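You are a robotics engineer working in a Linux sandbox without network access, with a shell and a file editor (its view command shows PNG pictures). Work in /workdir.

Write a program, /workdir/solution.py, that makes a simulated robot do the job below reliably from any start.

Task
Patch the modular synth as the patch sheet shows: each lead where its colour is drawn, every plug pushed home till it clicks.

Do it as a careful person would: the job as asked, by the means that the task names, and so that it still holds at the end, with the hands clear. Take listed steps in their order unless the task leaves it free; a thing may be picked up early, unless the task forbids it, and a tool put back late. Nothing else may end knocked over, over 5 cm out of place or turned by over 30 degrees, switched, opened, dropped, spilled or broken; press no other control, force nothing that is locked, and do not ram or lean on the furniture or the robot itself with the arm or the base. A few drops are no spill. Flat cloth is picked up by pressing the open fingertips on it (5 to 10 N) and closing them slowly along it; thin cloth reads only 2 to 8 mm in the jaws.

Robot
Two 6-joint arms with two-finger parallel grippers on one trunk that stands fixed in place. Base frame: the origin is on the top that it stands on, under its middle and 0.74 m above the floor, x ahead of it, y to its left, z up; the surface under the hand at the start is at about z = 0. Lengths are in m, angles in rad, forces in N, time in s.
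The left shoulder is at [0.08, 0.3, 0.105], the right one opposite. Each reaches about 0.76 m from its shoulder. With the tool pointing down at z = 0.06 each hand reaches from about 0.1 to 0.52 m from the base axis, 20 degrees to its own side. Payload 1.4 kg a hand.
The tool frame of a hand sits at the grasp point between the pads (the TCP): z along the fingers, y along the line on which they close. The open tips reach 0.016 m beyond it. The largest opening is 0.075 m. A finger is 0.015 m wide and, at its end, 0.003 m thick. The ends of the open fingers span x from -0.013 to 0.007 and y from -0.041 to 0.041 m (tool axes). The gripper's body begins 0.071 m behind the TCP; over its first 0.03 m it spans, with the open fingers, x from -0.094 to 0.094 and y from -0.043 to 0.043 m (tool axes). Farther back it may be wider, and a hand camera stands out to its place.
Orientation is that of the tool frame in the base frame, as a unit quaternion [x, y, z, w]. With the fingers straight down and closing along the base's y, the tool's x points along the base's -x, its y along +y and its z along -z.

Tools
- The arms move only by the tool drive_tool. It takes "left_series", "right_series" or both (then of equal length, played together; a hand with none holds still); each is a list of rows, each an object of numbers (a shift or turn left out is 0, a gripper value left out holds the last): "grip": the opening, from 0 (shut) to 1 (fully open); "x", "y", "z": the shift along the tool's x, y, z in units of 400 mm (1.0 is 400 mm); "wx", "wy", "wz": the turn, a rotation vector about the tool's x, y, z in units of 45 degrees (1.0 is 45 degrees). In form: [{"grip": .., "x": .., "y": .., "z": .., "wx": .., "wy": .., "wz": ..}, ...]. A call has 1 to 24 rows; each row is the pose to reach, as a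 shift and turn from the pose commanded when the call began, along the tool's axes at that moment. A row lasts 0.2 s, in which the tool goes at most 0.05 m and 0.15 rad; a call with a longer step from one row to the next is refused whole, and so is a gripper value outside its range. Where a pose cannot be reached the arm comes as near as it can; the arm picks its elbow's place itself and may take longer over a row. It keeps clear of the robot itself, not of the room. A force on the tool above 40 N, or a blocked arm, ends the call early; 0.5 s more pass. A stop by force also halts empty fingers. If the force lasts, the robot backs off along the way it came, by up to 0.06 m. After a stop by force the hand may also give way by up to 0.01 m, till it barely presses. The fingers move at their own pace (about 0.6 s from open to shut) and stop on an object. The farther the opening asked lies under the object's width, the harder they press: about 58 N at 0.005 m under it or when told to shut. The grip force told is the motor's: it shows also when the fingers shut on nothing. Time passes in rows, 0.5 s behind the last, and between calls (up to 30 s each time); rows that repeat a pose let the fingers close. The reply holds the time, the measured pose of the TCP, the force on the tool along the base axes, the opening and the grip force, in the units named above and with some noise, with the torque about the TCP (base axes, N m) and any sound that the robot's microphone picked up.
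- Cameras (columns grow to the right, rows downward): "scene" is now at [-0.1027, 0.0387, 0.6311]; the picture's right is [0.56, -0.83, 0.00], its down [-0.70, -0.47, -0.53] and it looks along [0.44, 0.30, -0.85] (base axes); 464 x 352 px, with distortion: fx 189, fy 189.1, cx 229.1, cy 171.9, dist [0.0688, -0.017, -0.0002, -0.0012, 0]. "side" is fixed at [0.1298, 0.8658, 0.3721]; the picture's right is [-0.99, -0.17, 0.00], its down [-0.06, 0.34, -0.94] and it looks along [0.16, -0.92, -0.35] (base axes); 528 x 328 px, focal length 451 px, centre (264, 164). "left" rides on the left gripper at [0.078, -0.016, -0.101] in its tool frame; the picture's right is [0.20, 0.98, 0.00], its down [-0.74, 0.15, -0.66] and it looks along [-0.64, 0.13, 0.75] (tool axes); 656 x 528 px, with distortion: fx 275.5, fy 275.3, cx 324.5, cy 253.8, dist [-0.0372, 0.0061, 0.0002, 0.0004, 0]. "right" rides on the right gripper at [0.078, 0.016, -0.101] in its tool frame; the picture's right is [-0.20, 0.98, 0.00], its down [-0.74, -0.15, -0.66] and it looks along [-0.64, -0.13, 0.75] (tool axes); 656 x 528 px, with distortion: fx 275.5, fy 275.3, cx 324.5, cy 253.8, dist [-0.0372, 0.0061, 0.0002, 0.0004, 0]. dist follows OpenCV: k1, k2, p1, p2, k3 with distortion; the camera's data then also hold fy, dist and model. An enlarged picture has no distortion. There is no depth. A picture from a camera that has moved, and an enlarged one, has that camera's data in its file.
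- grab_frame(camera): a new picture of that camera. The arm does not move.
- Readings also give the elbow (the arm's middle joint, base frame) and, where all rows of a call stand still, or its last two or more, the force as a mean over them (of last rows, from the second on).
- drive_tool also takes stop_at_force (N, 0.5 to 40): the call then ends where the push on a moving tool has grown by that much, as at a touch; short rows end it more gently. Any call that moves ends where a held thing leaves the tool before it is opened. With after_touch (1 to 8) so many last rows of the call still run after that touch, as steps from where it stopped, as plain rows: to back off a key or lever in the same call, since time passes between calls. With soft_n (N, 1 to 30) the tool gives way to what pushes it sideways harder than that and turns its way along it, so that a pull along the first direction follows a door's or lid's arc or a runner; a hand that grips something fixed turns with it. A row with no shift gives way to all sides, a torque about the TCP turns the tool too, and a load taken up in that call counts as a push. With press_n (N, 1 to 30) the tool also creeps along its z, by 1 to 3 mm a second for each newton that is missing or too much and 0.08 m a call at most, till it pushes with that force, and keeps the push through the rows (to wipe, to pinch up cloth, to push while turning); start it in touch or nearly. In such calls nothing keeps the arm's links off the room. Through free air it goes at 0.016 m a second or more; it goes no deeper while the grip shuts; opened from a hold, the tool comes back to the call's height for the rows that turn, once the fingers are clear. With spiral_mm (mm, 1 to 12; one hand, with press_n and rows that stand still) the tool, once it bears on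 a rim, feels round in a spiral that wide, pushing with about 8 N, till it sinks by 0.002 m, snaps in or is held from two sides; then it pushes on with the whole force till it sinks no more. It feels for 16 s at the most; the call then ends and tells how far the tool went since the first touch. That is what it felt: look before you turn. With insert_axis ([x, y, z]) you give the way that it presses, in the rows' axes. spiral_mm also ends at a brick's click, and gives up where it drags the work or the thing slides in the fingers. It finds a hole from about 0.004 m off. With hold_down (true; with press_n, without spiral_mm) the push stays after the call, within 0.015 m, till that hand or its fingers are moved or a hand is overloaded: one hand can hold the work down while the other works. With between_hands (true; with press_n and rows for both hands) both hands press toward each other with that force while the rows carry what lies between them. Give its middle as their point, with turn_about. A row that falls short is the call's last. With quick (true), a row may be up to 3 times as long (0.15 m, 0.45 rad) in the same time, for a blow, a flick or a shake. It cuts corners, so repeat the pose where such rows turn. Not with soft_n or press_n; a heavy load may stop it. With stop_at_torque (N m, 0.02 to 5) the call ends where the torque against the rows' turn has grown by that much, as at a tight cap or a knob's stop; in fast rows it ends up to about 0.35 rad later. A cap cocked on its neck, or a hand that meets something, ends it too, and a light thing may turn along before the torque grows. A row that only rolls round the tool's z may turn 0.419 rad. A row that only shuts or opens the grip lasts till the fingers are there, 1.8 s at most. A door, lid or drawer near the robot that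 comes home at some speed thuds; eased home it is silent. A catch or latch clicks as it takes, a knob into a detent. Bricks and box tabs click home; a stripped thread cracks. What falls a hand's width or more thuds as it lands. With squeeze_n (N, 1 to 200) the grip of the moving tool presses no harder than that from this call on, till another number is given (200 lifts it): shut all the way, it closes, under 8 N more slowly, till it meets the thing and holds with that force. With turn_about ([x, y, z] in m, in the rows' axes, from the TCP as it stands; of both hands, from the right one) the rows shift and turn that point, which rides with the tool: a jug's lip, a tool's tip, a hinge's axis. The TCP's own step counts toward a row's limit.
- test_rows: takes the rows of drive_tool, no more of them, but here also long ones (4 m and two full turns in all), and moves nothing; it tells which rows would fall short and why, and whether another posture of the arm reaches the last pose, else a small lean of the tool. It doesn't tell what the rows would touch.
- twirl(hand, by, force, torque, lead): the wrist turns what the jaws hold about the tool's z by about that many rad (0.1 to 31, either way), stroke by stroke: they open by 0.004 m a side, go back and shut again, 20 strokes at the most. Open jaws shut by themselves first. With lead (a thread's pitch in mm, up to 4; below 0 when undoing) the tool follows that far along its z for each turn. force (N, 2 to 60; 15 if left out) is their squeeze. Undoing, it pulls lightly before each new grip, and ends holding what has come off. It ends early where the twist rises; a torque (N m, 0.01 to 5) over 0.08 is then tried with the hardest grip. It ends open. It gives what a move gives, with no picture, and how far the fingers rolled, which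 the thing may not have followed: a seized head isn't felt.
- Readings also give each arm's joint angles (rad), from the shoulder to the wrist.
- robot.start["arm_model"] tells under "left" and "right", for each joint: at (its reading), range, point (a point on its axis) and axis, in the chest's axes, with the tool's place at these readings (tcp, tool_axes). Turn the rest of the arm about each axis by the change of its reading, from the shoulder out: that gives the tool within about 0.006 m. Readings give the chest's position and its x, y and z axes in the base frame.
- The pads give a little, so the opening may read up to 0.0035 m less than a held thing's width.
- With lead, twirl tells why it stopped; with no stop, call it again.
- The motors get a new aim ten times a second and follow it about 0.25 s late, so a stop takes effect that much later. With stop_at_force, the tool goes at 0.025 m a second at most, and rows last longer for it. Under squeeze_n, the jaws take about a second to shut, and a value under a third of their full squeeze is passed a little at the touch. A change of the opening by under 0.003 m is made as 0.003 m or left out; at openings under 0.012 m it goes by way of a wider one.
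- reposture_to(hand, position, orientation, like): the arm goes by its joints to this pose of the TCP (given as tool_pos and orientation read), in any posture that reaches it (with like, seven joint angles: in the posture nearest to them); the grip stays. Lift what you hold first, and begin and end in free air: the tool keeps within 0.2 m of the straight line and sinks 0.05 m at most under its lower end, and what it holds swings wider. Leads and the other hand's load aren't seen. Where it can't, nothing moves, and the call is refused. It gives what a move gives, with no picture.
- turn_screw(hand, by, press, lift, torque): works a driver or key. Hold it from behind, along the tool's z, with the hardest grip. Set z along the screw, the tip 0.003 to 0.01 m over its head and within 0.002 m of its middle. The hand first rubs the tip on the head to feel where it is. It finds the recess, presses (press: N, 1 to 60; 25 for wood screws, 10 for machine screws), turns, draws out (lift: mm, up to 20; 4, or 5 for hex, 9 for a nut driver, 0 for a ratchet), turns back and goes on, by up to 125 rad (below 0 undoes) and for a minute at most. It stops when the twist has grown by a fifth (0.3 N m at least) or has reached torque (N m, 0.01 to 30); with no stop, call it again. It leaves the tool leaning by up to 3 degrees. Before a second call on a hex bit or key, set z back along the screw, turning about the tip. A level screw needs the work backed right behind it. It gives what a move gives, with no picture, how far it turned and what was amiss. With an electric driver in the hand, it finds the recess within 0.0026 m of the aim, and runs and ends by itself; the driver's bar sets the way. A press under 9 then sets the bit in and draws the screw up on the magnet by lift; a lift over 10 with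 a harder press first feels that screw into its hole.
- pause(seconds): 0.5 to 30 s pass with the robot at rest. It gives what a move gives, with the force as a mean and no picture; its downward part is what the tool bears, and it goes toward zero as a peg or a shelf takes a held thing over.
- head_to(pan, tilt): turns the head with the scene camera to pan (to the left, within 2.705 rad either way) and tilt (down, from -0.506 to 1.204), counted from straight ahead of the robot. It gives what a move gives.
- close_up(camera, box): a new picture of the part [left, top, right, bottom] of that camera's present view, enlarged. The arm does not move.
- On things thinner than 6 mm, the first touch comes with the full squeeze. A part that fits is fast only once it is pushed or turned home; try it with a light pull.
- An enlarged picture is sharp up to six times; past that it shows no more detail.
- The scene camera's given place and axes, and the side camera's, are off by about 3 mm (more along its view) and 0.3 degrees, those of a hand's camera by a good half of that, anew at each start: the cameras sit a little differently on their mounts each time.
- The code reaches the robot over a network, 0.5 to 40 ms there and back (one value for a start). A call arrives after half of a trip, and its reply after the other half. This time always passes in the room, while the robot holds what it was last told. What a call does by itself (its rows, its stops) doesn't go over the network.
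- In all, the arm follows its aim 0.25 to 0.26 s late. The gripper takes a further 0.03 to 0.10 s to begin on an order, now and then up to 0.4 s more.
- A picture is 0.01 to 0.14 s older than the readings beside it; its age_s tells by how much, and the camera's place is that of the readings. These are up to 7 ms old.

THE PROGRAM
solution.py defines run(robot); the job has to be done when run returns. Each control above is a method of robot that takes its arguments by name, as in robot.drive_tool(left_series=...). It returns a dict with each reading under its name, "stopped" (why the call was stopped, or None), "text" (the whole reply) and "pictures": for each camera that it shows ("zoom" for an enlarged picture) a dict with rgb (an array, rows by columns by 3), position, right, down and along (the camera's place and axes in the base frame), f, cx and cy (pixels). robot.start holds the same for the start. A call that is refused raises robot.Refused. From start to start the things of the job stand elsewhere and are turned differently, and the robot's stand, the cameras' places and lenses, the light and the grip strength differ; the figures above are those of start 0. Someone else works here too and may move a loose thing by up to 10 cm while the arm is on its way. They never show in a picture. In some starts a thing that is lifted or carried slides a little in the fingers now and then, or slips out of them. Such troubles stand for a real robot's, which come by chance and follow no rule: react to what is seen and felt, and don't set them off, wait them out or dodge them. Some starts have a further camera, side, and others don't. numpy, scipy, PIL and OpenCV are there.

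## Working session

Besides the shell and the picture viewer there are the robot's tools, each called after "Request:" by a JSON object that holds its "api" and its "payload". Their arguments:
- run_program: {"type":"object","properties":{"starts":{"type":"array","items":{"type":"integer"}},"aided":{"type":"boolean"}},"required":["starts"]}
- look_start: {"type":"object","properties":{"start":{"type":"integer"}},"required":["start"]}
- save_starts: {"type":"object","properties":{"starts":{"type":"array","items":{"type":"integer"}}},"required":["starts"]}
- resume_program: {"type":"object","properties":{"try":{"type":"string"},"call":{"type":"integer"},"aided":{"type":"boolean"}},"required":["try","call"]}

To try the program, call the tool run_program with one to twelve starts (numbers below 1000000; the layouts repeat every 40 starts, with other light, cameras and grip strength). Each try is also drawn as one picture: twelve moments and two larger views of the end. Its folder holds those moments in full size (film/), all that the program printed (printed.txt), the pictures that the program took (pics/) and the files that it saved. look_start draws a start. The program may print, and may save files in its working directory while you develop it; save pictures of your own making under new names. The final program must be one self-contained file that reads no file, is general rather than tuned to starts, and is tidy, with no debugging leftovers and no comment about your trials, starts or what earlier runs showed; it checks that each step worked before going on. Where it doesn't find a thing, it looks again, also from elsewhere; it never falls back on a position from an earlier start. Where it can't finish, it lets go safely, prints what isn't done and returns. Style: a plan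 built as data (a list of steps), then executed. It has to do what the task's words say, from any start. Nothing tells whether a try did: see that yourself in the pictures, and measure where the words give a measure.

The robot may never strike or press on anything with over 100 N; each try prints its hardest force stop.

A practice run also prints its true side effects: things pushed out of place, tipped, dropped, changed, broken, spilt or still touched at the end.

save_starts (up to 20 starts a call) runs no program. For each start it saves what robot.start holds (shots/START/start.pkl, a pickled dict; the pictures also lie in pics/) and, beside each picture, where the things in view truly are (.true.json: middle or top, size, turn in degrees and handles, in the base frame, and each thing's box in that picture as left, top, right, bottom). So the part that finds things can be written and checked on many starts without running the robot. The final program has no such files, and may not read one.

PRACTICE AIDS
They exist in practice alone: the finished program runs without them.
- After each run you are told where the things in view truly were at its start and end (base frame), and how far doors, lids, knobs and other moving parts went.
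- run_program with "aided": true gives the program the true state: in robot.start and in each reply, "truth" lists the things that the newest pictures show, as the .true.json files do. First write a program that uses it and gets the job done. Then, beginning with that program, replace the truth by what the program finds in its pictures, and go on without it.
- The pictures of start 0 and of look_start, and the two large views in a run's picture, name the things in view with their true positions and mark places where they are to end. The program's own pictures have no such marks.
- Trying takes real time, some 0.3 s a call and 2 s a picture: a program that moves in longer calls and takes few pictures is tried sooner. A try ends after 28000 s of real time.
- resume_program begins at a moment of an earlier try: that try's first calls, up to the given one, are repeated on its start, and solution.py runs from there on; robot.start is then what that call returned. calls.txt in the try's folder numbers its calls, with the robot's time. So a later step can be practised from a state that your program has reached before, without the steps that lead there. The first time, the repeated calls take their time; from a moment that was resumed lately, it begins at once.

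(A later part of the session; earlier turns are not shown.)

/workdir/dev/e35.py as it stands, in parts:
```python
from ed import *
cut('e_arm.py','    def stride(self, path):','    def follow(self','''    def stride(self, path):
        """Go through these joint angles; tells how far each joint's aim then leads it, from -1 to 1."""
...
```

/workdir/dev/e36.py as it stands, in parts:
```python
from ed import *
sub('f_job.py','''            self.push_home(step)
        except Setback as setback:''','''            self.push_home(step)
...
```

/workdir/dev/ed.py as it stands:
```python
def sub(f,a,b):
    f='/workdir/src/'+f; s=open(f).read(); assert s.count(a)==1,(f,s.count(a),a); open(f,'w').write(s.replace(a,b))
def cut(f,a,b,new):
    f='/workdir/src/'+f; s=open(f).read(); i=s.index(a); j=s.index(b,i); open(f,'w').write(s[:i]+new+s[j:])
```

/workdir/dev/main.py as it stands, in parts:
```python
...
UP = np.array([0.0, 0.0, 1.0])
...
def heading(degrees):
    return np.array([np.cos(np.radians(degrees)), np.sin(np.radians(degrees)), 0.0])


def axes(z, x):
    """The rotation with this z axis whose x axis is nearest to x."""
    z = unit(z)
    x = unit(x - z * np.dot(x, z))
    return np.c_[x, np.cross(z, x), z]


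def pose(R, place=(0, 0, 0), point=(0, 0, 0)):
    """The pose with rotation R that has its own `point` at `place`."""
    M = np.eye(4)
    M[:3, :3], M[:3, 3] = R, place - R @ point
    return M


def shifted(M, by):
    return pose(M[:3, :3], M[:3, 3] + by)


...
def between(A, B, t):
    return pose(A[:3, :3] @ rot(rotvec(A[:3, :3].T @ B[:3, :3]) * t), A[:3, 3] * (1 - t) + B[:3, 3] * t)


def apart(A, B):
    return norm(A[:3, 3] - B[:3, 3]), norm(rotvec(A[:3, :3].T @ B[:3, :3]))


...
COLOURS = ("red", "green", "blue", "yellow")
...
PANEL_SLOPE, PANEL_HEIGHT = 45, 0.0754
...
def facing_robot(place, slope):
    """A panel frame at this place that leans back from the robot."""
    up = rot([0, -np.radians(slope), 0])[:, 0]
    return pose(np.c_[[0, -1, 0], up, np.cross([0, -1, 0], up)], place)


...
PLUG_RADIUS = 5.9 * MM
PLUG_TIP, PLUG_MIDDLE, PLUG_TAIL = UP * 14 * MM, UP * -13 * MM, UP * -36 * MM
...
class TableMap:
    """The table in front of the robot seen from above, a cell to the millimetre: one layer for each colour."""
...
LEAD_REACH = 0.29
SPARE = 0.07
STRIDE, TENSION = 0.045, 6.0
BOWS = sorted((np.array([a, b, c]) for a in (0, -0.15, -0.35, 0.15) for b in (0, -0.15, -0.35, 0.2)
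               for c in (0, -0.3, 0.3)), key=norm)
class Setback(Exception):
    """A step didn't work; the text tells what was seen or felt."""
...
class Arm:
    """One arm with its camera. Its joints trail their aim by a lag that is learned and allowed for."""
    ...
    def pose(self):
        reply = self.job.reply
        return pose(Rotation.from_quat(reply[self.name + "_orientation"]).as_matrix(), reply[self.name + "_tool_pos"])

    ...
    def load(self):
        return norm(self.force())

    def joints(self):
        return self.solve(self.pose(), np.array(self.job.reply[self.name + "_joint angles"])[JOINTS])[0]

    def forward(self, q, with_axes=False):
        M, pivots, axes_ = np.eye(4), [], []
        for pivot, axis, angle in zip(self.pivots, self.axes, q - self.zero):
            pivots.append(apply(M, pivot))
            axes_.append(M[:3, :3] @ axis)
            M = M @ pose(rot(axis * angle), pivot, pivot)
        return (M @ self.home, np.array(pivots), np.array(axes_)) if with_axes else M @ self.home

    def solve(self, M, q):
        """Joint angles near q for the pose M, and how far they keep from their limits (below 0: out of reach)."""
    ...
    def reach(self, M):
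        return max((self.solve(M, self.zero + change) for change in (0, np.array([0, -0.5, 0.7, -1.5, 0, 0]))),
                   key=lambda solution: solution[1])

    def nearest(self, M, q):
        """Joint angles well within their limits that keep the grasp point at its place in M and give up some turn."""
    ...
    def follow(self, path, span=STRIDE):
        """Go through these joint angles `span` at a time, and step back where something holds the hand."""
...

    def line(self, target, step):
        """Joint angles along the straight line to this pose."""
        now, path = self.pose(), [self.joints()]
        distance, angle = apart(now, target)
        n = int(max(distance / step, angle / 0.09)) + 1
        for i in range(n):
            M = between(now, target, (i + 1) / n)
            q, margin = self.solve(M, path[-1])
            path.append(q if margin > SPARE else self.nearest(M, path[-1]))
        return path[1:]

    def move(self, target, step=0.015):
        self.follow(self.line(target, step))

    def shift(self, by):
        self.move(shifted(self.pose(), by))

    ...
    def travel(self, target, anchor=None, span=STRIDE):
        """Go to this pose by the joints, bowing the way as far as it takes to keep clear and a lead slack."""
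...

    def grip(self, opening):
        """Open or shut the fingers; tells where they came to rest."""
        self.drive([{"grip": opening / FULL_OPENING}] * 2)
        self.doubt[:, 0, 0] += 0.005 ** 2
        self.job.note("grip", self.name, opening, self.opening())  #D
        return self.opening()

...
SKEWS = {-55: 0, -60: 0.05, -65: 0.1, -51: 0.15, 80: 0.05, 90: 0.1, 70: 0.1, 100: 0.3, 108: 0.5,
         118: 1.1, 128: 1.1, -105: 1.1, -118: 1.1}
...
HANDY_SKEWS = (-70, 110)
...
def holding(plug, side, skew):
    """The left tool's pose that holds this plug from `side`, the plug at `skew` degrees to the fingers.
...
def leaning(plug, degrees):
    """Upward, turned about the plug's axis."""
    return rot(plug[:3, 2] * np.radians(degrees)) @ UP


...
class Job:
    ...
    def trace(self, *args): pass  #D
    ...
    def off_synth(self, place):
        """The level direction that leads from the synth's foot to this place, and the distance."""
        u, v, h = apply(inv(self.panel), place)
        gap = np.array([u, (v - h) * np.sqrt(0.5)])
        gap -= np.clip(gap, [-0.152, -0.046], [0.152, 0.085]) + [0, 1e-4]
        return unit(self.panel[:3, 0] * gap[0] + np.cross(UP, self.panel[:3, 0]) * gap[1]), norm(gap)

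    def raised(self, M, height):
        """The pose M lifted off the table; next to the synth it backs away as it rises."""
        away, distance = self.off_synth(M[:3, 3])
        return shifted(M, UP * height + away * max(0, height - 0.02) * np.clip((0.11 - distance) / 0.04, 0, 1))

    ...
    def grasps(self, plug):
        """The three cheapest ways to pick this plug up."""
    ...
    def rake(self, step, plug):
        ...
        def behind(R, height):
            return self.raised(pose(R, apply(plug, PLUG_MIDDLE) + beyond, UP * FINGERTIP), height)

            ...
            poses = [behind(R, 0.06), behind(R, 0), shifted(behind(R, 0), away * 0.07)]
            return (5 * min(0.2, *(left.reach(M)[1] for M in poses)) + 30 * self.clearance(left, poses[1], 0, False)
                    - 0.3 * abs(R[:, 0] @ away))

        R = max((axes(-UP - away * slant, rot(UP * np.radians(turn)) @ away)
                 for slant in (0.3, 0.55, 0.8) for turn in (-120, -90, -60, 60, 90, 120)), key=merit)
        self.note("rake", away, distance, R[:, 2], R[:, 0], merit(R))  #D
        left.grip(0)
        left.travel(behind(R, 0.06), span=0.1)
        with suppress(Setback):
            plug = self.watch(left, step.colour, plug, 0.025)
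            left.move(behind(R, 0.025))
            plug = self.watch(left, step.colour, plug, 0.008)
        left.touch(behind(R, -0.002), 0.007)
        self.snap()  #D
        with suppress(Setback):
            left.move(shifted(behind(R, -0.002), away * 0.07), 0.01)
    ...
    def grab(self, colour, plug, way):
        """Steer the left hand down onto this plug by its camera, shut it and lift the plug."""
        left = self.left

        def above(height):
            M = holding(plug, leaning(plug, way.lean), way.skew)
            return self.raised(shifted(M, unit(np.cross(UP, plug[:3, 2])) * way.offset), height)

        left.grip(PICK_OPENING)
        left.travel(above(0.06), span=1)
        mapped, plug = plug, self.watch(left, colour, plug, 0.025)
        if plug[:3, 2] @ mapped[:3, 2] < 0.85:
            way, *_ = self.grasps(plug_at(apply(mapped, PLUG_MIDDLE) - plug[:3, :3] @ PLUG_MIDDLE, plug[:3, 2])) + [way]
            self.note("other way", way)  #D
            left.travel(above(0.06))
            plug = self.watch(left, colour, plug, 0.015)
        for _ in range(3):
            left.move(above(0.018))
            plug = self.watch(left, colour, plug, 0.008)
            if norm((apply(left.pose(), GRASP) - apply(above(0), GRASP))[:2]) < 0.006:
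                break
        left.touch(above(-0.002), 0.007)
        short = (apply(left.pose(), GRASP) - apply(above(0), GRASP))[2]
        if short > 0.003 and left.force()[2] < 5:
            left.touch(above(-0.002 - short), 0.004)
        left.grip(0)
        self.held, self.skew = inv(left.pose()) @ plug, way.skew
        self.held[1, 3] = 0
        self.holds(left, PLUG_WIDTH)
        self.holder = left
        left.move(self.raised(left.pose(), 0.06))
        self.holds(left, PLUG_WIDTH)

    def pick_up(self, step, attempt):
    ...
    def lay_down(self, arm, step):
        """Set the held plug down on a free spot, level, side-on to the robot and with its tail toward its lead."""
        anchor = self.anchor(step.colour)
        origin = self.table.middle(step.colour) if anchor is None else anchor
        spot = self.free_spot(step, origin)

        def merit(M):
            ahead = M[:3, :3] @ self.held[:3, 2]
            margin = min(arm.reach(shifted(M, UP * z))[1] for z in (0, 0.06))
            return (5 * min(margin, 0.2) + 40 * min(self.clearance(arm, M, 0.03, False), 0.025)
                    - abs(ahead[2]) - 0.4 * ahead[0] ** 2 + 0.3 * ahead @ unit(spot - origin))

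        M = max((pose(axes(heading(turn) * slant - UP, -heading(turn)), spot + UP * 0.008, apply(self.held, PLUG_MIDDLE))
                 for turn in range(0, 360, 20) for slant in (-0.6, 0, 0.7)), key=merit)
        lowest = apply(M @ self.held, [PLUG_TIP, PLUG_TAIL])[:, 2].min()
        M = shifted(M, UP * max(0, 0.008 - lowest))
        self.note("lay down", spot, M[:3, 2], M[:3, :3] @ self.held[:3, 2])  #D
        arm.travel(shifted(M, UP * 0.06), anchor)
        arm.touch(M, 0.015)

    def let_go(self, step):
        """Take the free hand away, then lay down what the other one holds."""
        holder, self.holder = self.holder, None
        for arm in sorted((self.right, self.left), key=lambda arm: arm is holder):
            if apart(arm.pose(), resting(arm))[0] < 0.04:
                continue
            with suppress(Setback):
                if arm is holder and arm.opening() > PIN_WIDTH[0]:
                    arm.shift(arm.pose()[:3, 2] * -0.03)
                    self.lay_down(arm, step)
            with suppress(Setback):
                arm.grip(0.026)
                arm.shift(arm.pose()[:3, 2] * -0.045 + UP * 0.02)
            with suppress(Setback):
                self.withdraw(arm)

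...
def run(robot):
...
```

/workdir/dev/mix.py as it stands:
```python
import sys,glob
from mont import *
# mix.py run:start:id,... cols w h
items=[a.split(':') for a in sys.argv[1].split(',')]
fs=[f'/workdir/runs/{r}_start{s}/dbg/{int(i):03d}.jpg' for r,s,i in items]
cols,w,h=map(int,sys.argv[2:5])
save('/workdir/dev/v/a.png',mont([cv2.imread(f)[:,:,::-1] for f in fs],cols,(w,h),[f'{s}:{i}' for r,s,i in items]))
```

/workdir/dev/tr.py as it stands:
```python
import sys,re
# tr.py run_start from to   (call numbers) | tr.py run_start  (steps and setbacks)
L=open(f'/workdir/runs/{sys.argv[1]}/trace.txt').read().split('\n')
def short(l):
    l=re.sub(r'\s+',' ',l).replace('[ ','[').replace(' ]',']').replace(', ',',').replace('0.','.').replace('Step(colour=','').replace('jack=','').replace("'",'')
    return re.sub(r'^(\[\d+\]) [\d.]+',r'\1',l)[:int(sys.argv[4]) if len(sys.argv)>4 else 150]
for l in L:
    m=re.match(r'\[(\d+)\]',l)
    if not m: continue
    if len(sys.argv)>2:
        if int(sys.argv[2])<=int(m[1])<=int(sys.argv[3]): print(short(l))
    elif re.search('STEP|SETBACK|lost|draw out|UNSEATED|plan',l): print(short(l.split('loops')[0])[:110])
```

View /workdir/dev/v/a.png

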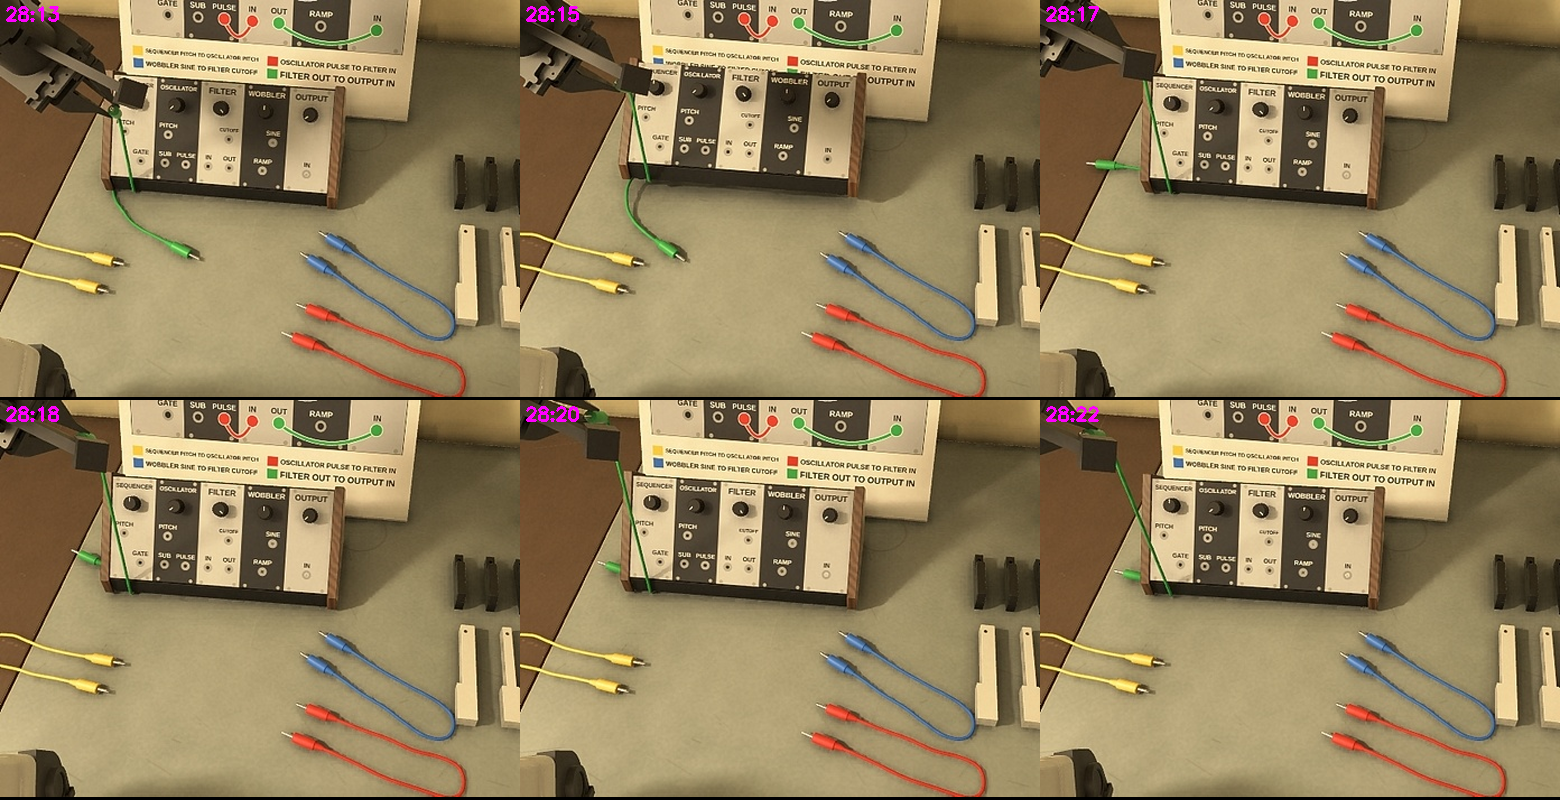

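```bash
cd /workdir/dev; cat > st8.py <<'EOF'
import re,glob,sys
# each setback with the phase it came in
for f in sorted(sum((glob.glob(f'/workdir/runs/{r}_start*/trace.txt') for r in sys.argv[1].split(',')),[])):
    name=f.split('/')[3]
    if name in sys.argv[2:]: continue
    phase='';out=[];pl=''
    for l in open(f):
        if 'STEP' in l: phase='find'; pl=''
        elif ' plugs ' in l: phase='approach'; pl=' '.join(re.findall(r'\(\[\s*([-\d. ]+?)\s*\]\), \(([-\d.]+)\)',l)[0]) if re.findall(r'\(\[\s*([-\d. ]+?)\s*\]\), \(([-\d.]+)\)',l) else ''
        elif ' rake ' in l: phase='rake'
        elif 'watch left' in l and phase=='approach': phase='descend'
        elif 'grip left 0 ' in l and phase=='descend': phase='carry'
        elif 'draw out' in l: phase='draw'
        elif 'grip right 0.018' in l and phase in('carry','draw'): phase='right'
        elif 'grip left 0.03 ' in l and phase=='right': phase='back'
        elif ' roll ' in l: phase='push'
        elif 'SETBACK' in l:
            m=re.match(r'\[(\d+)\] \S+\s+SETBACK (\w+) (\w+ \w+) (.*)',l)
            out.append(f'  {m[1]} {m[2][0]}:{m[3].split()[1]} {phase} ({re.sub(" +"," ",pl)}) {m[4].replace("the ","")[:34]}')
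    if out: print(name); print('\n'.join(out))
EOF
python3 st8.py 034,037 034_start15 037_start28 037_start29 037_start38
```

```text
034_start13
  716 r:in back () left hand's camera doesn't show re
034_start17
  398 b:cutoff draw () something holds left hand back
  446 b:cutoff draw () something holds left hand back
034_start19
  38 g:out draw () something holds left hand back
  178 b:cutoff carry () something holds left hand back
  588 g:in rake () plug lay where it can't be gripped
  621 g:in rake () plug lay where it can't be gripped
  659 g:in carry () plug lay awkwardly and goes to a f
034_start20
  212 g:out draw () something holds left hand back
  429 b:sine rake () plug lay where it can't be gripped
034_start23
  118 b:cutoff carry () left hand's opening reads 2.9 mm: 
  159 b:cutoff draw () something holds left hand back
  293 b:sine descend () left hand's camera doesn't show bl
  930 r:in push () plug sticks in jack without having
037_start15
  143 b:cutoff right () right arm was stopped: stopped in 
  317 b:cutoff push () plug didn't click
  383 b:cutoff back () something holds left hand back
  441 b:cutoff carry () left hand's opening reads 11.8 mm:
  489 b:sine draw () something holds left hand back
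  1018 r:pulse push () plug sticks in jack without having
  1103 r:pulse back () something holds left hand back
  1196 r:pulse back () left arm was stopped: stopped in r
  1288 r:pulse back () something holds left hand back
  1458 b:cutoff rake () plug lay where it can't be gripped
  1507 b:cutoff right () something holds right hand back
  1596 b:cutoff back () something holds left hand back
037_start24
  413 r:in descend () left hand's camera doesn't show re
037_start26
  216 b:sine descend () left hand's camera doesn't show bl
  249 b:sine rake () plug lay where it can't be gripped
  781 r:in carry () something holds left hand back
037_start33
  410 b:sine descend () something holds left hand back
037_start34
  257 b:sine descend () left hand's camera doesn't show bl
  291 b:sine rake () plug lay where it can't be gripped
037_start35
  228 b:sine carry () something holds left hand back
  273 b:sine descend () something holds left hand back
  305 b:sine carry () plug lay awkwardly and goes to a f
  438 g:in rake () plug lay where it can't be gripped
  473 g:in rake () plug lay where it can't be gripped
  506 g:in rake () plug lay where it can't be gripped
  540 g:in rake () plug lay where it can't be gripped
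```

```bash
cd /workdir/dev; cat > sn.py <<'EOF'
import re,sys,subprocess
# sn.py run:start:call ... : the survey picture before and the snap at the setback with this call number
ids=[]
for a in sys.argv[1:]:
    r,s,c=a.split(':'); L=open(f'/workdir/runs/{r}_start{s}/trace.txt').read().split('\n')
    i=next(i for i,l in enumerate(L) if l.startswith(f'[{c}]') and 'SETBACK' in l)
    b=[l for l in L[:i] if 'panel at' in l][-1]
    sn=[l for l in L[i-2:i+2] if ' snap' in l][0]
    ids+= [f"{r}:{s}:{int(re.search(r'<(\d+)>',x)[1])}" for x in (b,sn)]
subprocess.run(['python3','mix.py',','.join(ids),'4','400','320'])
EOF
python3 sn.py 037:26:216 037:34:257 034:23:293 037:24:413 034:17:398 034:20:212
```

```text
(no output)
```

View /workdir/dev/v/a.png

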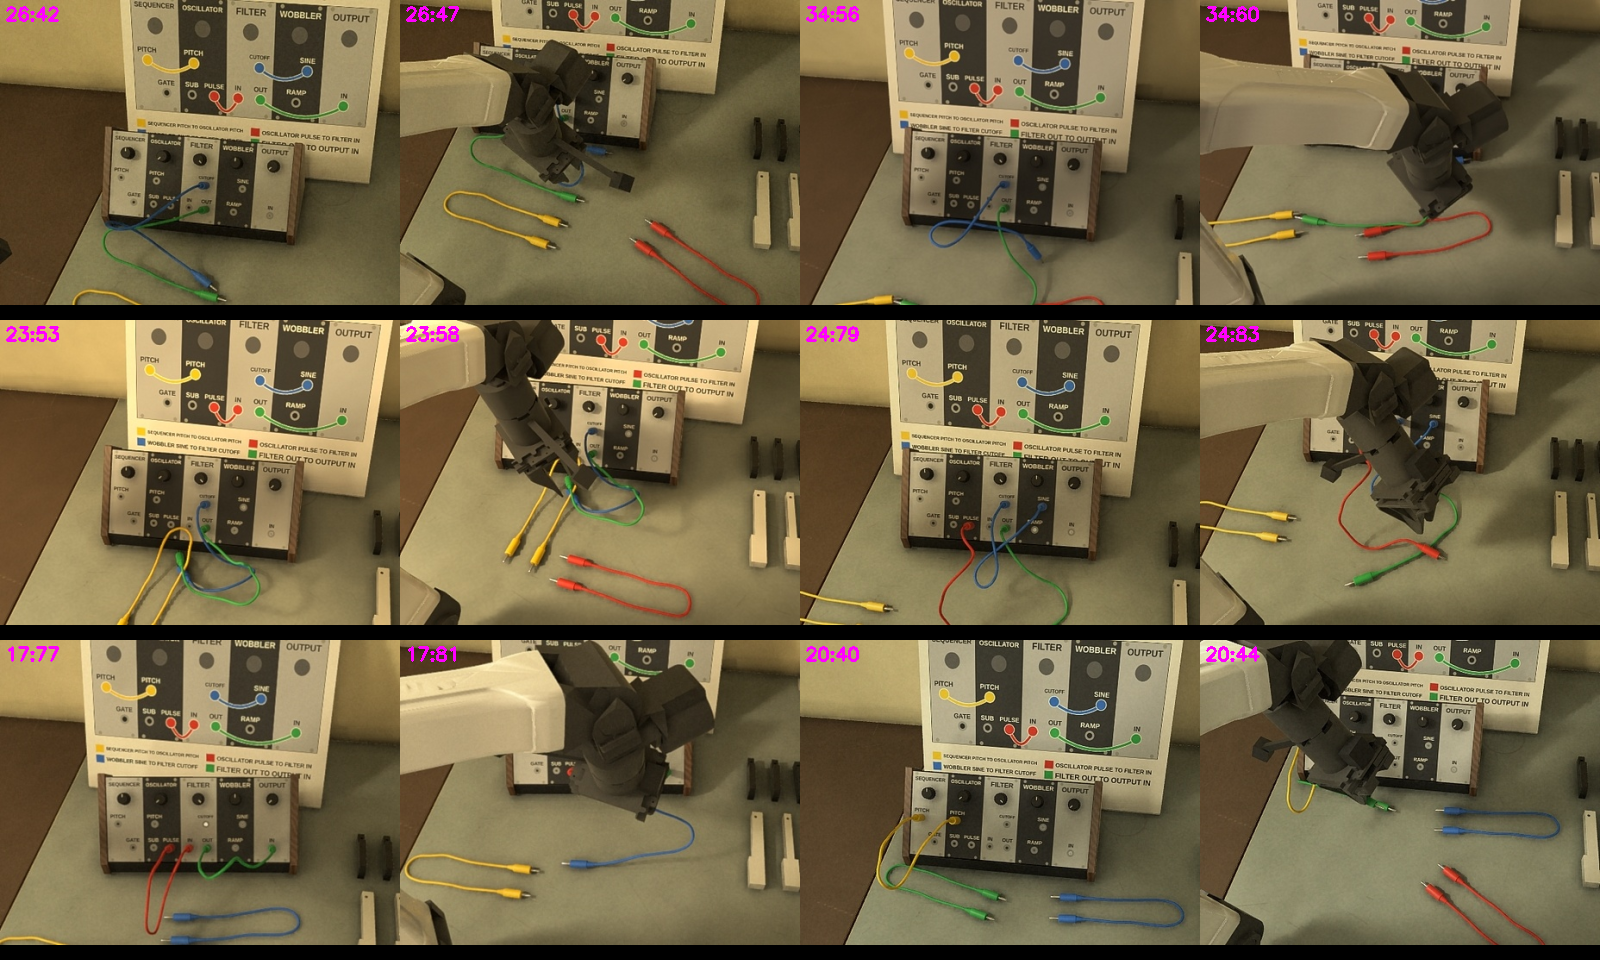

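```bash
cd /workdir/dev; python3 tr.py 037_start35 405 560 140 | grep -E "plugs|rake|watch|snap"; python3 sn.py 037:35:438 037:35:473 037:35:506 037:35:540 037:35:228 037:35:273
```

```text
[419] <084> plugs green [.53,.51] [(([.374,.136]),(-96.0),([],dtype=float64))]
[419] rake [-.997 .082 .] .006123462647071538 [.623 -.051 -.781] [.082 .997 -.] 1.0203524979753351
[429] <085> watch left .77 1.0 [-2. 1.2 -7.1] [1. -. 1.] in tool [-1.4 -11. 86.]
[432] <086> watch left .79 .86 [1.6 -.5 -.2] [. -. 1.] in tool [-12. -9.9 35.2]
[434] <087> snap
[437] <088> snap
[438] SETBACK green output in the plug lay where it cant be gripped and has been raked out first
[439] <089> snap
[454] <091> plugs green [.68,.5] [(([.375,.136]),(-9.0),([],dtype=float64))]
[454] rake [-.997 .082 .] .0061645232408795575 [.623 -.051 -.781] [.082 .997 -.] 1.0215843157895748
[464] <092> watch left .68 .71 [-2.6 1. -8.2] [3. -. -3.] in tool [1.2 -11.9 86.3]
[467] <093> watch left .64 .82 [.989 -.336 .67] [-1. . -.] in tool [-12.2 -11.2 34.7]
[469] <094> snap
[472] <095> snap
[473] SETBACK green output in the plug lay where it cant be gripped and has been raked out first
[474] <096> snap
[489] <098> plugs green [.69,.53] [(([.372,.128]),(-9.0),([],dtype=float64))]
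[489] rake [-.997 .082 .] .008508252626740945 [.623 -.052 -.781] [.082 .997 -.] 1.046648618563187
[497] <099> watch left .6 .71 [-3.3 1.5 -6.] [2. -. 1.] in tool [-2. -5. 81.4]
[500] <100> watch left .67 .84 [2.2 . -1.4] [1. -. 2.] in tool [-9.3 -11.7 36.5]
[502] <101> snap
[505] <102> snap
[506] SETBACK green output in the plug lay where it cant be gripped and has been raked out first
[507] <103> snap
[523] <105> plugs green [.59] [(([.368,.125]),(-9.0),([],dtype=float64))]
[523] rake [-.996 .084 .] .012043906823468203 [.622 -.053 -.781] [.084 .996 -.] 1.0466486185631894
[531] <106> watch left .61 .75 [-.2 11.3 -7.5] [2. -. 3.] in tool [-2.4 -6.3 85.]
[534] <107> watch left .69 .85 [1.179 -.504 .179] [. -. 1.] in tool [-12.8 -15.2 32.3]
[536] <108> snap
[539] <109> snap
[540] SETBACK green output in the plug lay where it cant be gripped and has been raked out first
[541] <110> snap
```

View /workdir/dev/v/a.png

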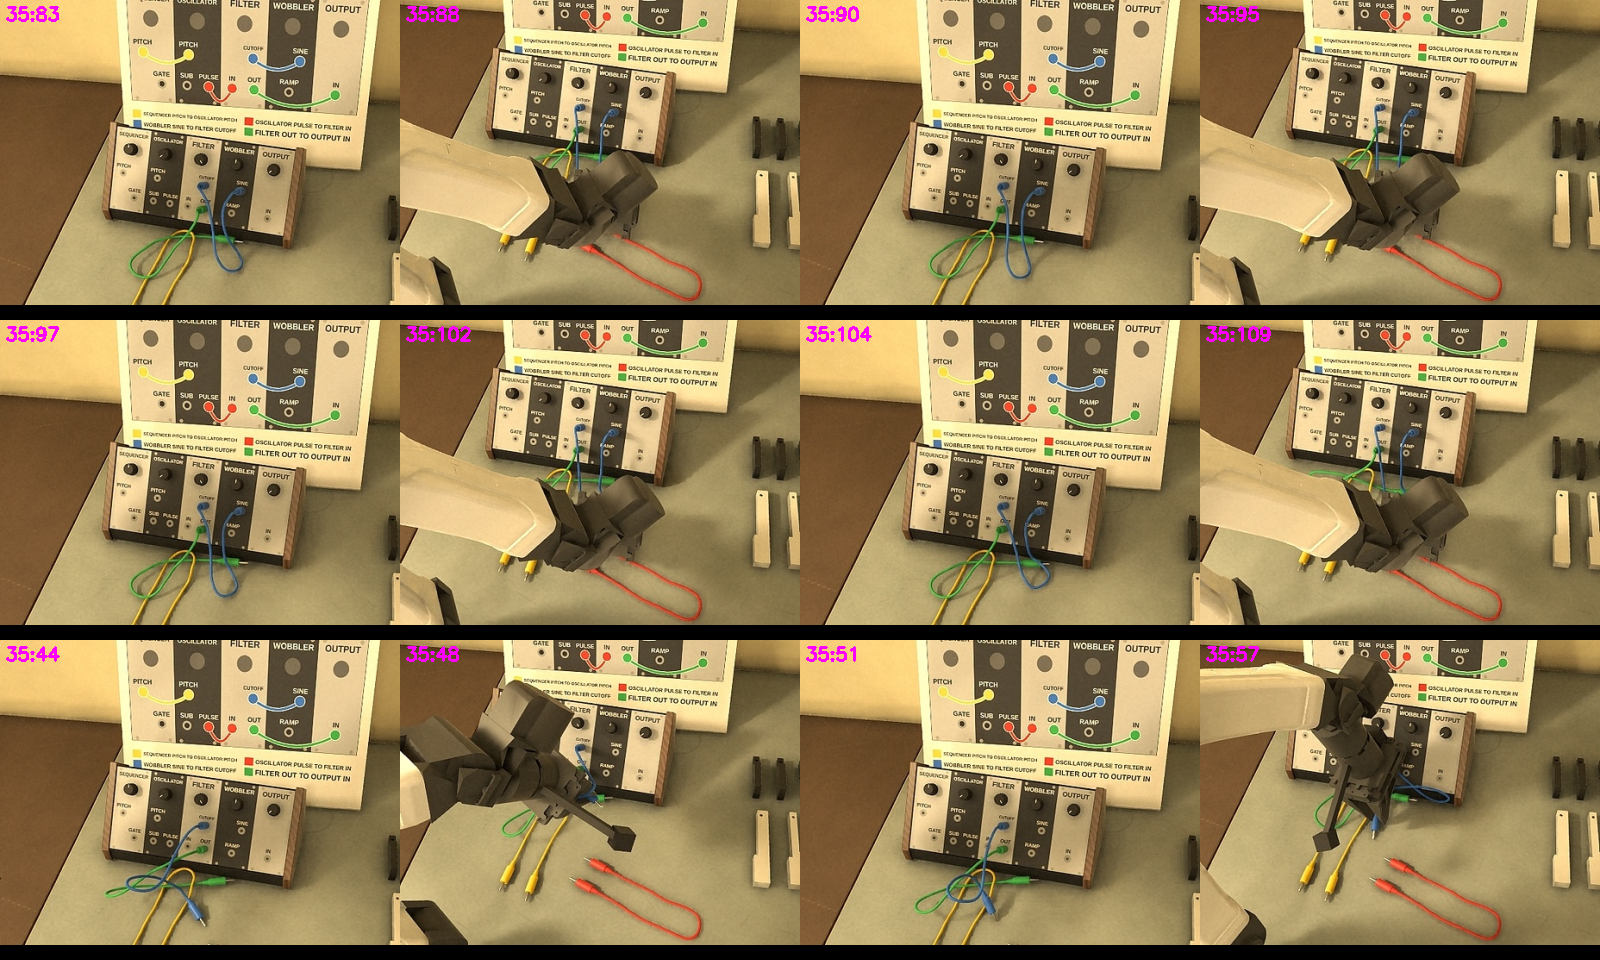

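```bash
cd /workdir/dev; python3 tr.py 037_start35 428 438 140 | grep -v snap;  python3 tr.py 037_start35 500 506 140 | grep -v snap; python3 tr.py 037_start26 240 250 140| grep -v snap; python3 tr.py 037_start34 282 291 140| grep -v snap; python3 mix.py 037:35:86,037:35:100,037:35:107 3 520 420
```

```text
[428] left [.327 .151 .073] err [-.2,-1.7,-.8] F [.4,-.4,.7] w .0
[429] <085> watch left .77 1.0 [-2. 1.2 -7.1] [1. -. 1.] in tool [-1.4 -11. 86.]
[431] left [.36 .159 .032] err [.3,-1.1,.3] F [.1,.1,1.5] w .0
[432] <086> watch left .79 .86 [1.6 -.5 -.2] [. -. 1.] in tool [-12. -9.9 35.2]
[433] left [.363 .16 .016] err [-3.6,.2,11.0] F [-13.9,-.5,16.3] w .0
[436] left [.304 .165 .008] err [7.2,-.2,3.3] F [3.3,-1.4,.8] w .0
[438] left [.301 .165 .068] err [-3.3,.3,-.5] F [.4,.7,-1.8] w .0
[438] SETBACK green output in the plug lay where it cant be gripped and has been raked out first
[500] <100> watch left .67 .84 [2.2 . -1.4] [1. -. 2.] in tool [-9.3 -11.7 36.5]
[501] left [.367 .151 .016] err [3.3,-1.5,11.1] F [-6.8,.6,1.9] w .0
[504] left [.301 .16 .01] err [6.7,2.7,4.6] F [3.2,-.4,1.1] w .0
[506] left [.298 .162 .071] err [-2.5,1.5,.9] F [.6,.4,-.8] w .0
[506] SETBACK green output in the plug lay where it cant be gripped and has been raked out first
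[240] <050> watch left .86 .99 [.6 6. -3.8] [12. -. 9.] in tool [-6.4 -11.6 81.5]
[242] left [.386 .17 .039] err [1.1,3.5,1.2] F [-.8,-.3,1.7] w .0
[243] <051> watch left .73 .68 [.458 .934 -.223] [2. -. 2.] in tool [-15.3 -14.6 35.3]
[244] left [.393 .168 .017] err [3.3,.8,6.3] F [-8.1,-.4,12.0] w .0
[247] left [.331 .159 .02] err [11.5,-9.1,9.4] F [.6,-2.4,4.8] w .0
[249] left [.328 .162 .077] err [-2.9,3.2,-3.2] F [.2,.7,-1.4] w .0
[249] SETBACK blue wobbler sine the plug lay where it cant be gripped and has been raked out first
[282] left [.335 .054 .077] err [1.4,-1.8,3.0] F [.2,-.1,1.6] w .0
[283] <063> watch left .87 1.0 [-5.9 -3.2 6.3] [8. 3. 4.] in tool [-13. -8.6 76.1]
[284] left [.362 .055 .046] err [-.4,2.7,-1.1] F [-2.6,1.9,1.4] w .0
[285] <064> watch left .78 .82 [1.4 2.7 -.1] [. . 1.] in tool [-12.4 -8.5 36.]
[286] left [.372 .051 .027] err [4.1,-3.9,6.9] F [-2.2,-1.4,7.7] w .0
[289] left [.302 .055 .024] err [3.8,.6,4.5] F [1.8,-1.6,.1] w .0
[291] left [.302 .055 .079] err [.0,-.0,-5.4] F [.3,.5,-2.1] w .0
[291] SETBACK blue wobbler sine the plug lay where it cant be gripped and has been raked out first
```

View /workdir/dev/v/a.png

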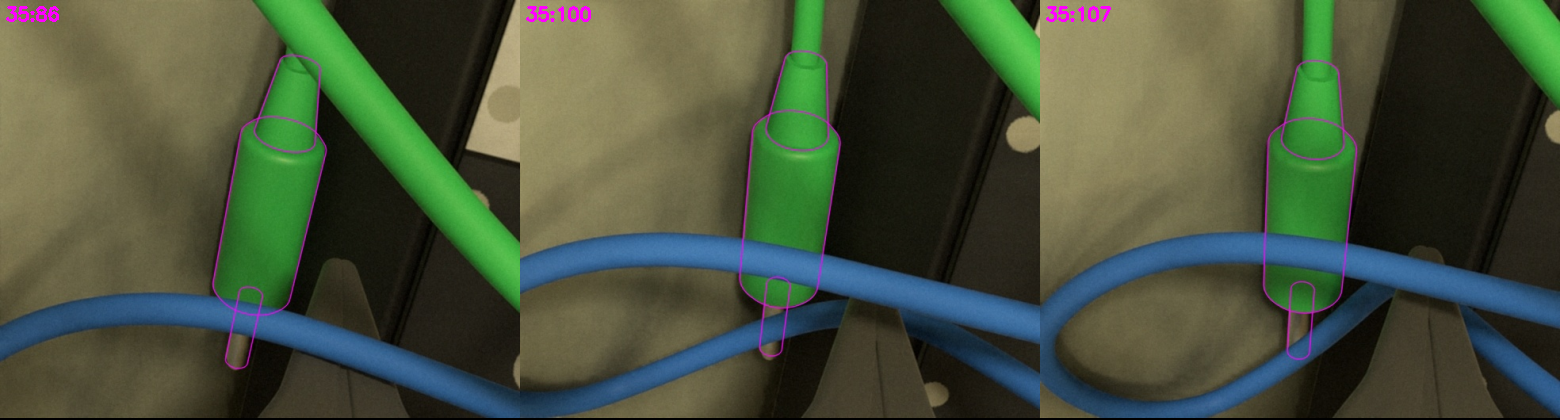

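```bash
cd /workdir/dev; ls | tr '\n' ' '; ls ../shots | tr '\n' ' '; grep -l "start.pkl" *.py; ls /workdir/runs | grep -v "^0\(2[6-9]\|3[047]\)" | tr '\n' ' '; cat /workdir/runs/036_start15/solution.py | tail -40
```

```text
__pycache__ arm.py build.py c1.py c2.py c3.py c4.py c5.py c6.py c7.py crop.py e1.py e2.py e3.py e35.py e36.py ed.py ids.py k1.py k2.py k3.py k4.py k5.py k6.py k7.py k8.py k9.py kin.py l1.py lay.py lay2.py lib.py m1.py m2.py m3.py m4.py m5.py main.py mix.py mont.py p1.py p2.py p3.py p4.py p5.py panel.py pics.py plug.py probe2.pkl probe28.py r1.py see.py show.py sn.py sol_034.py sol_037.py src_026 src_027 src_029 src_030 src_034 src_037 st1.py st2.py st3.py st4.py st5.py st6.py st7.py st8.py t1.py t2.py t3.py t4.py t5.py tr.py u1.py v 0 1 10 11 12 13 14 15 16 17 18 19 2 20 21 22 23 24 25 26 27 28 29 3 30 31 32 33 34 35 36 37 38 39 4 5 6 7 8 9 mont.py
003_start0 004_start0 005_start0 006_start0 007_start0 008_start0 009_start0 010_start0 010_start1 011_start0 012_start0 013_start0 014_start0 015_start0 016_start0 017_start0 018_start0 019_start0 020_start0 021_start0 022_start0 023_start0 023_start11 023_start2 023_start25 023_start5 023_start9 024_start0 025_start0 031_start81 032_start48 033_start49 035_start15 036_start15 038_start28 039_start28 import numpy as np
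def show(tag, r):
    print(tag, r["time_s"], r["right_tool_pos"], "F", r["right_ft_force"], "q", r["right_joint angles"], (r["stopped"] or "")[:70])
def go(robot, d, n, still=1):
    rows = [dict(zip("xyz", (np.array(d) / 400 * min(1, (i + 1) / n)).tolist())) for i in range(n + still)]
    show(f"{d} {n}+{still}", robot.drive_tool(right_series=rows))
def run(robot):
    go(robot, (0, 0, 0), 3)
    go(robot, (-3, 10, 0), 2)
    go(robot, (-3, 10, 0), 2, 0)
    go(robot, (0, 0, 0), 3)
    go(robot, (-3, 10, 0), 2, 4)
    robot.grab_frame(camera="right")
    go(robot, (0, 0, -20), 2)
    go(robot, (0, -30, 0), 3)
    go(robot, (0, 0, 15), 3)
    go(robot, (0, 30, 0), 3)
    go(robot, (0, 0, -40), 3)
    go(robot, (0, 30, 0), 3)
    go(robot, (-20, 0, 0), 3)
    go(robot, (20, 0, 0), 3)
```

```bash
cd /workdir/dev; python3 tr.py 037_start15 134 144 130 | grep -v route; python3 tr.py 037_start15 200 250 130 | grep -E "watch|in hand|push|SETB|grip"; python3 tr.py 037_start15 360 384 130 | grep -v route; grep -c "called blocked" /workdir/runs/037_start15/trace.txt
```

```text
[135] left [.289 .09 .201] err [-1.9,.1,2.8] F [1.6,-1.1,.0] w .0103 stops so far: 3
[136] grip right .018 .0181
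[137] right [.231 .026 .235] err [.5,.4,-7.4] F [.7,-1.1,1.4] w .0181 stops so far: 3
[138] <027> watch right .74 .79 [-2.9 .2 7.1] [9. -5. 1.] in tool [-8.9 13.7 68.4]
[139] called blocked right [-.5 -1. 1.]
[139] right [.246 .051 .243] err [-2.5,1.1,.3] F [-.5,-1.0,1.0] w .0181 stops so far: 4 stopped in row 5 (right hand): the arm was
[140] <028> watch right .61 .86 [-1.2 -3.2 -9.2] [-3. 2. -4.] in tool [4.1 -8.1 35.2]
[141] right [.253 .065 .232] err [.6,-.3,-5.7] F [-.3,-1.1,-1.0] w .0181 stops so far: 4
[142] <029> watch right .69 .61 [-1.1 .6 -2.4] [. -. .] in tool [-1.2 3.7 21.1]
[143] SETBACK blue filter cutoff the right arm was stopped: stopped in row 2 (right hand): the arm was blocked; the commanded pose
[144] <030> snap
[207] grip right .018 .0181
[209] <035> watch right .75 .79 [-3.6 -.2 6.4] [13. -7. 14.] in tool [-2.8 8.1 69.1]
[212] <036> watch right .55 .58 [.8 .8 -7.8] [-. -. .] in tool [6.5 -5.2 4.3]
[214] <037> watch right .66 .53 [-2.6 .2 -3.2] [-3. 2. -3.] in tool [6.3 -2.3 18.9]
[216] <038> watch right .76 .84 [-4.7 -3.5 -.3] [-3. 2. -4.] in tool [.8 1.9 15.]
[218] <039> watch right .79 .87 [.859 -.533 -.534] [. -. -.] in tool [-2.2 .4 2.2]
[219] grip right 0 .0021
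[220] grip left .03 .0304
[228] <040> watch left .73 .55 [3.4 -6.7 -3.3] [5. 1. -3.] in tool [44.1 -1.5 61.4]
[230] <041> watch left .74 .49 [-2.3 -1.4 1.7] [3. 1. -4.] in tool [2.6 -4.4 39.]
[231] <042> watch left .76 .54 [-2.3 -1.4 1.5] [4. 1. -5.] in tool [2.7 -4.3 39.1]
[233] <043> watch left .79 .65 [-4.4 2.7 -2.1] [8. 3. -11.] in tool [8.7 -1.2 25.1]
[234] grip left 0 .0107
[236] grip right .018 .0181
[247] <045> in hand .73 [7.5 .3 24.4] [.254 . .967] tip [1.3 -13.4 55.5]
[249] <046> in hand .64 [7.5 .3 24.4] [.254 . .967] tip [1.5 2.2 23.]
[366] left [.291 .094 .196] err [-2.0,.1,-1.7] F [1.1,.0,1.8] w .0105 stops so far: 6
[367] grip right .018 .0181
[368] right [.219 .023 .229] err [.6,2.6,-6.4] F [.3,-1.0,1.5] w .0181 stops so far: 6
[369] <080> watch right .63 .75 [8.7 6. 16.2] [-. . -.] in tool [-2.9 13. 76.8]
[370] called blocked right [-.2 -.2 .5]
[370] right [.241 .049 .249] err [.7,-4.4,-1.9] F [-.2,-.2,.5] w .0181 stops so far: 7 stopped in row 6 (right hand): the arm was 
[371] <081> watch right .56 .79 [4.7 2.7 -6.4] [. -. -.] in tool [2.8 -3.9 48.6]
[372] called blocked right [-.7 -.3 -.7]
[372] right [.255 .072 .241] err [-.1,-1.7,-3.6] F [-.7,-.3,-.7] w .0181 stops so far: 8 stopped in row 4 (right hand): the arm wa
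[373] <082> watch right .72 .72 [-. .7 -3.7] [3. -2. 3.] in tool [.7 .6 22.6]
[374] grip right 0 .0021
[375] grip left .03 .0294
[377] left [.276 .128 .243] err [-.9,-1.5,1.6] F [-.2,-.5,-1.3] w .0294 stops so far: 8
[380] right [.277 .066 .246] err [.2,-2.3,-2.4] F [-3.4,-1.1,-.2] w .0021 stops so far: 8
[381] left [.317 .104 .216] err [-8.2,8.0,-18.9] F [-4.7,7.3,.7] w .0296 stops so far: 8
[382] <083> snap
[383] SETBACK blue filter cutoff something holds the left hand back
[384] <084> snap
27
```

```bash
cd /workdir/dev; cat > e40.py <<'EOF'
from ed import *
# --- arm: lines from any start, approach from above
cut('e_arm.py','    def line(self, target, step):','    def move(self','''    def line(self, target, step, start=None):
        """Joint angles along the straight line to this pose, from where the arm is or from other joint angles."""
        path = [self.joints() if start is None else start]
        origin = self.forward(path[0])
        distance, angle = apart(origin, target)
        n = int(max(distance / step, angle / 0.09)) + 1
        for i in range(n):
            M = between(origin, target, (i + 1) / n)
            q, margin = self.solve(M, path[-1])
            path.append(q if margin > SPARE else self.nearest(M, path[-1]))
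        return path[1:]

''')
sub('e_arm.py','''    def grip(self, opening):''','''    def overhead(self, q):
        """Joint angles from q straight up over the hanging cables, as far as the arm gets."""
        M = self.forward(q)
        for rise in np.array([1, 0.6, 0.3]) * max(0, OVERHEAD - M[2, 3]):
            with suppress(Setback):
                return self.line(shifted(M, UP * rise), 0.02, q)
        return [q]

    def come_down(self, target, anchor=None, span=STRIDE):
        """Go to this pose from above, so that no cable is swept along."""
        q, margin = self.reach(target)
        if margin < 0:
            raise Setback(f"a pose is out of the {self.name} arm's reach")
        *path, top = [q, *self.overhead(q)]
        self.travel(self.forward(top), anchor, span)
        self.follow(path[::-1])

    def go_up(self):
        self.follow(self.overhead(self.joints()))

    def grip(self, opening):''')
sub('e_arm.py','''SPARE = 0.07
''','''SPARE = 0.07
OVERHEAD = 0.17
''')
sub('f_job.py','''        left.travel(behind(R, 0.06), span=0.1)''','''        left.come_down(behind(R, 0.06), span=1)''')
sub('f_job.py','''        left.travel(above(0.06), span=1)''','''        left.come_down(above(0.06), span=1)''')
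sub('f_job.py','''            left.travel(above(0.06))
''','''            left.go_up()
            left.come_down(above(0.06))
''')
sub('f_job.py','''        left.move(self.raised(left.pose(), 0.06))
''','''        left.move(self.raised(left.pose(), 0.06))
        left.go_up()
''')
sub('f_job.py','''        arm.travel(shifted(M, UP * 0.06), anchor)
''','''        arm.come_down(shifted(M, UP * 0.06), anchor)
''')
sub('f_job.py','''                arm.shift(arm.pose()[:3, 2] * -0.045 + UP * 0.02)
''','''                arm.shift(arm.pose()[:3, 2] * -0.045 + UP * 0.02)
                arm.go_up()
''')
EOF
python3 e40.py; python3 build.py
cat > cov.py <<'EOF'
import pickle,sys
import main
from main import *
from multiprocessing import Pool
class R:
    start=pickle.load(open('/workdir/shots/29/start.pkl','rb')); Refused=RuntimeError
job=Job(R()); job.panel=facing_robot([0.44,0.165,PANEL_HEIGHT],45)
job.plugged={'filter out':'green','filter cutoff':'blue','wobbler sine':'blue'}
class T:
    layers={c:np.zeros(TableMap.SHAPE,np.float32) for c in COLOURS}; eye=np.array([-0.1,0,0.63]); CORNER=TableMap.CORNER
    shadow=TableMap.shadow
job.table=T()
Arm.may_take=lambda s,q:True
for a in sys.argv[1:]: SKEWS[int(a)]=1.1
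def f(xy):
    x,y=xy
    if job.off_synth(np.array([x,y,0.006]))[1]<0.006: return '   '
    n=h=0; low=0
    for hd in range(0,360,45):
        p=pose(axes(heading(hd),UP),np.array([x,y,PLUG_RADIUS]),PLUG_MIDDLE)
        w=job.grasps(p)
        n+=bool(w)
        if w:
            h+=HANDY_SKEWS[0]<w[0].skew<HANDY_SKEWS[1]
            M=job.raised(holding(p,leaning(p,w[0].lean),w[0].skew),0.06)
            low+=job.left.forward(job.left.overhead(job.left.reach(M)[0])[-1])[2,3]<0.15
    return f'{n}{h}{low if low else " "}'
xs=[0.48,0.44,0.41,0.385,0.37,0.34,0.3,0.25,0.2,0.16]; ys=np.arange(0.5,-0.13,-0.05)
with Pool(8) as P: r=P.map(f,[(x,y) for x in xs for y in ys])
print('      ',' '.join(f'{int(round(y*100)):3d}' for y in ys))
for i,x in enumerate(xs): print(f'{x:5.3f} ',' '.join(r[i*len(ys):(i+1)*len(ys)]))
EOF
nproc; export OMP_NUM_THREADS=1; time python3 cov.py;  python3 cov.py -78 -92
```

```text
2
        50  45  40  35  30  25  20  15  10   5   0  -5 -10
0.480  87  87  86  32                          00  42  64 
0.440  88  88  87  75                          00  64  76 
0.410  88  88  88  86                          00  85  87 
0.385  88  88  88  86  00  00  00  00  00  00  32  87  88 
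0.370  88  88  88  87  75  75  74  11  54  75  86  88  88 
0.340  88  88  88  88  88  88  87  87  86  87  88  88  88 
0.300  88  88  88  88  88  88  88  88  88  88  88  88  88 
0.250  88  88  88  88  87  88  88  88  88  88  88  88  88 
0.200  88  88  88  87  871 87  87  88  88  88  88  88  88 
0.160  88  87  871 868 757 867 871 88  88  88  88  88  88 
        50  45  40  35  30  25  20  15  10   5   0  -5 -10
0.480  87  87  86  32                          00  42  64 
0.440  88  88  86  85                          00  74  86 
0.410  88  88  87  86                          00  85  87 
0.385  88  88  88  86  00  00  00  00  00  00  32  87  88 
0.370  88  88  88  87  75  75  74  11  64  75  86  88  88 
0.340  88  88  88  88  88  88  87  87  86  87  88  88  88 
0.300  88  88  88  88  88  88  88  88  88  88  88  88  88 
0.250  88  88  88  88  87  88  88  88  88  88  88  88  88 
0.200  88  88  88  87  871 87  87  88  88  88  88  88  88 
0.160  88  87  871 868 757 867 871 88  88  88  88  88  88 
real	3m7.812s
user	5m57.102s
sys	0m1.856s
```

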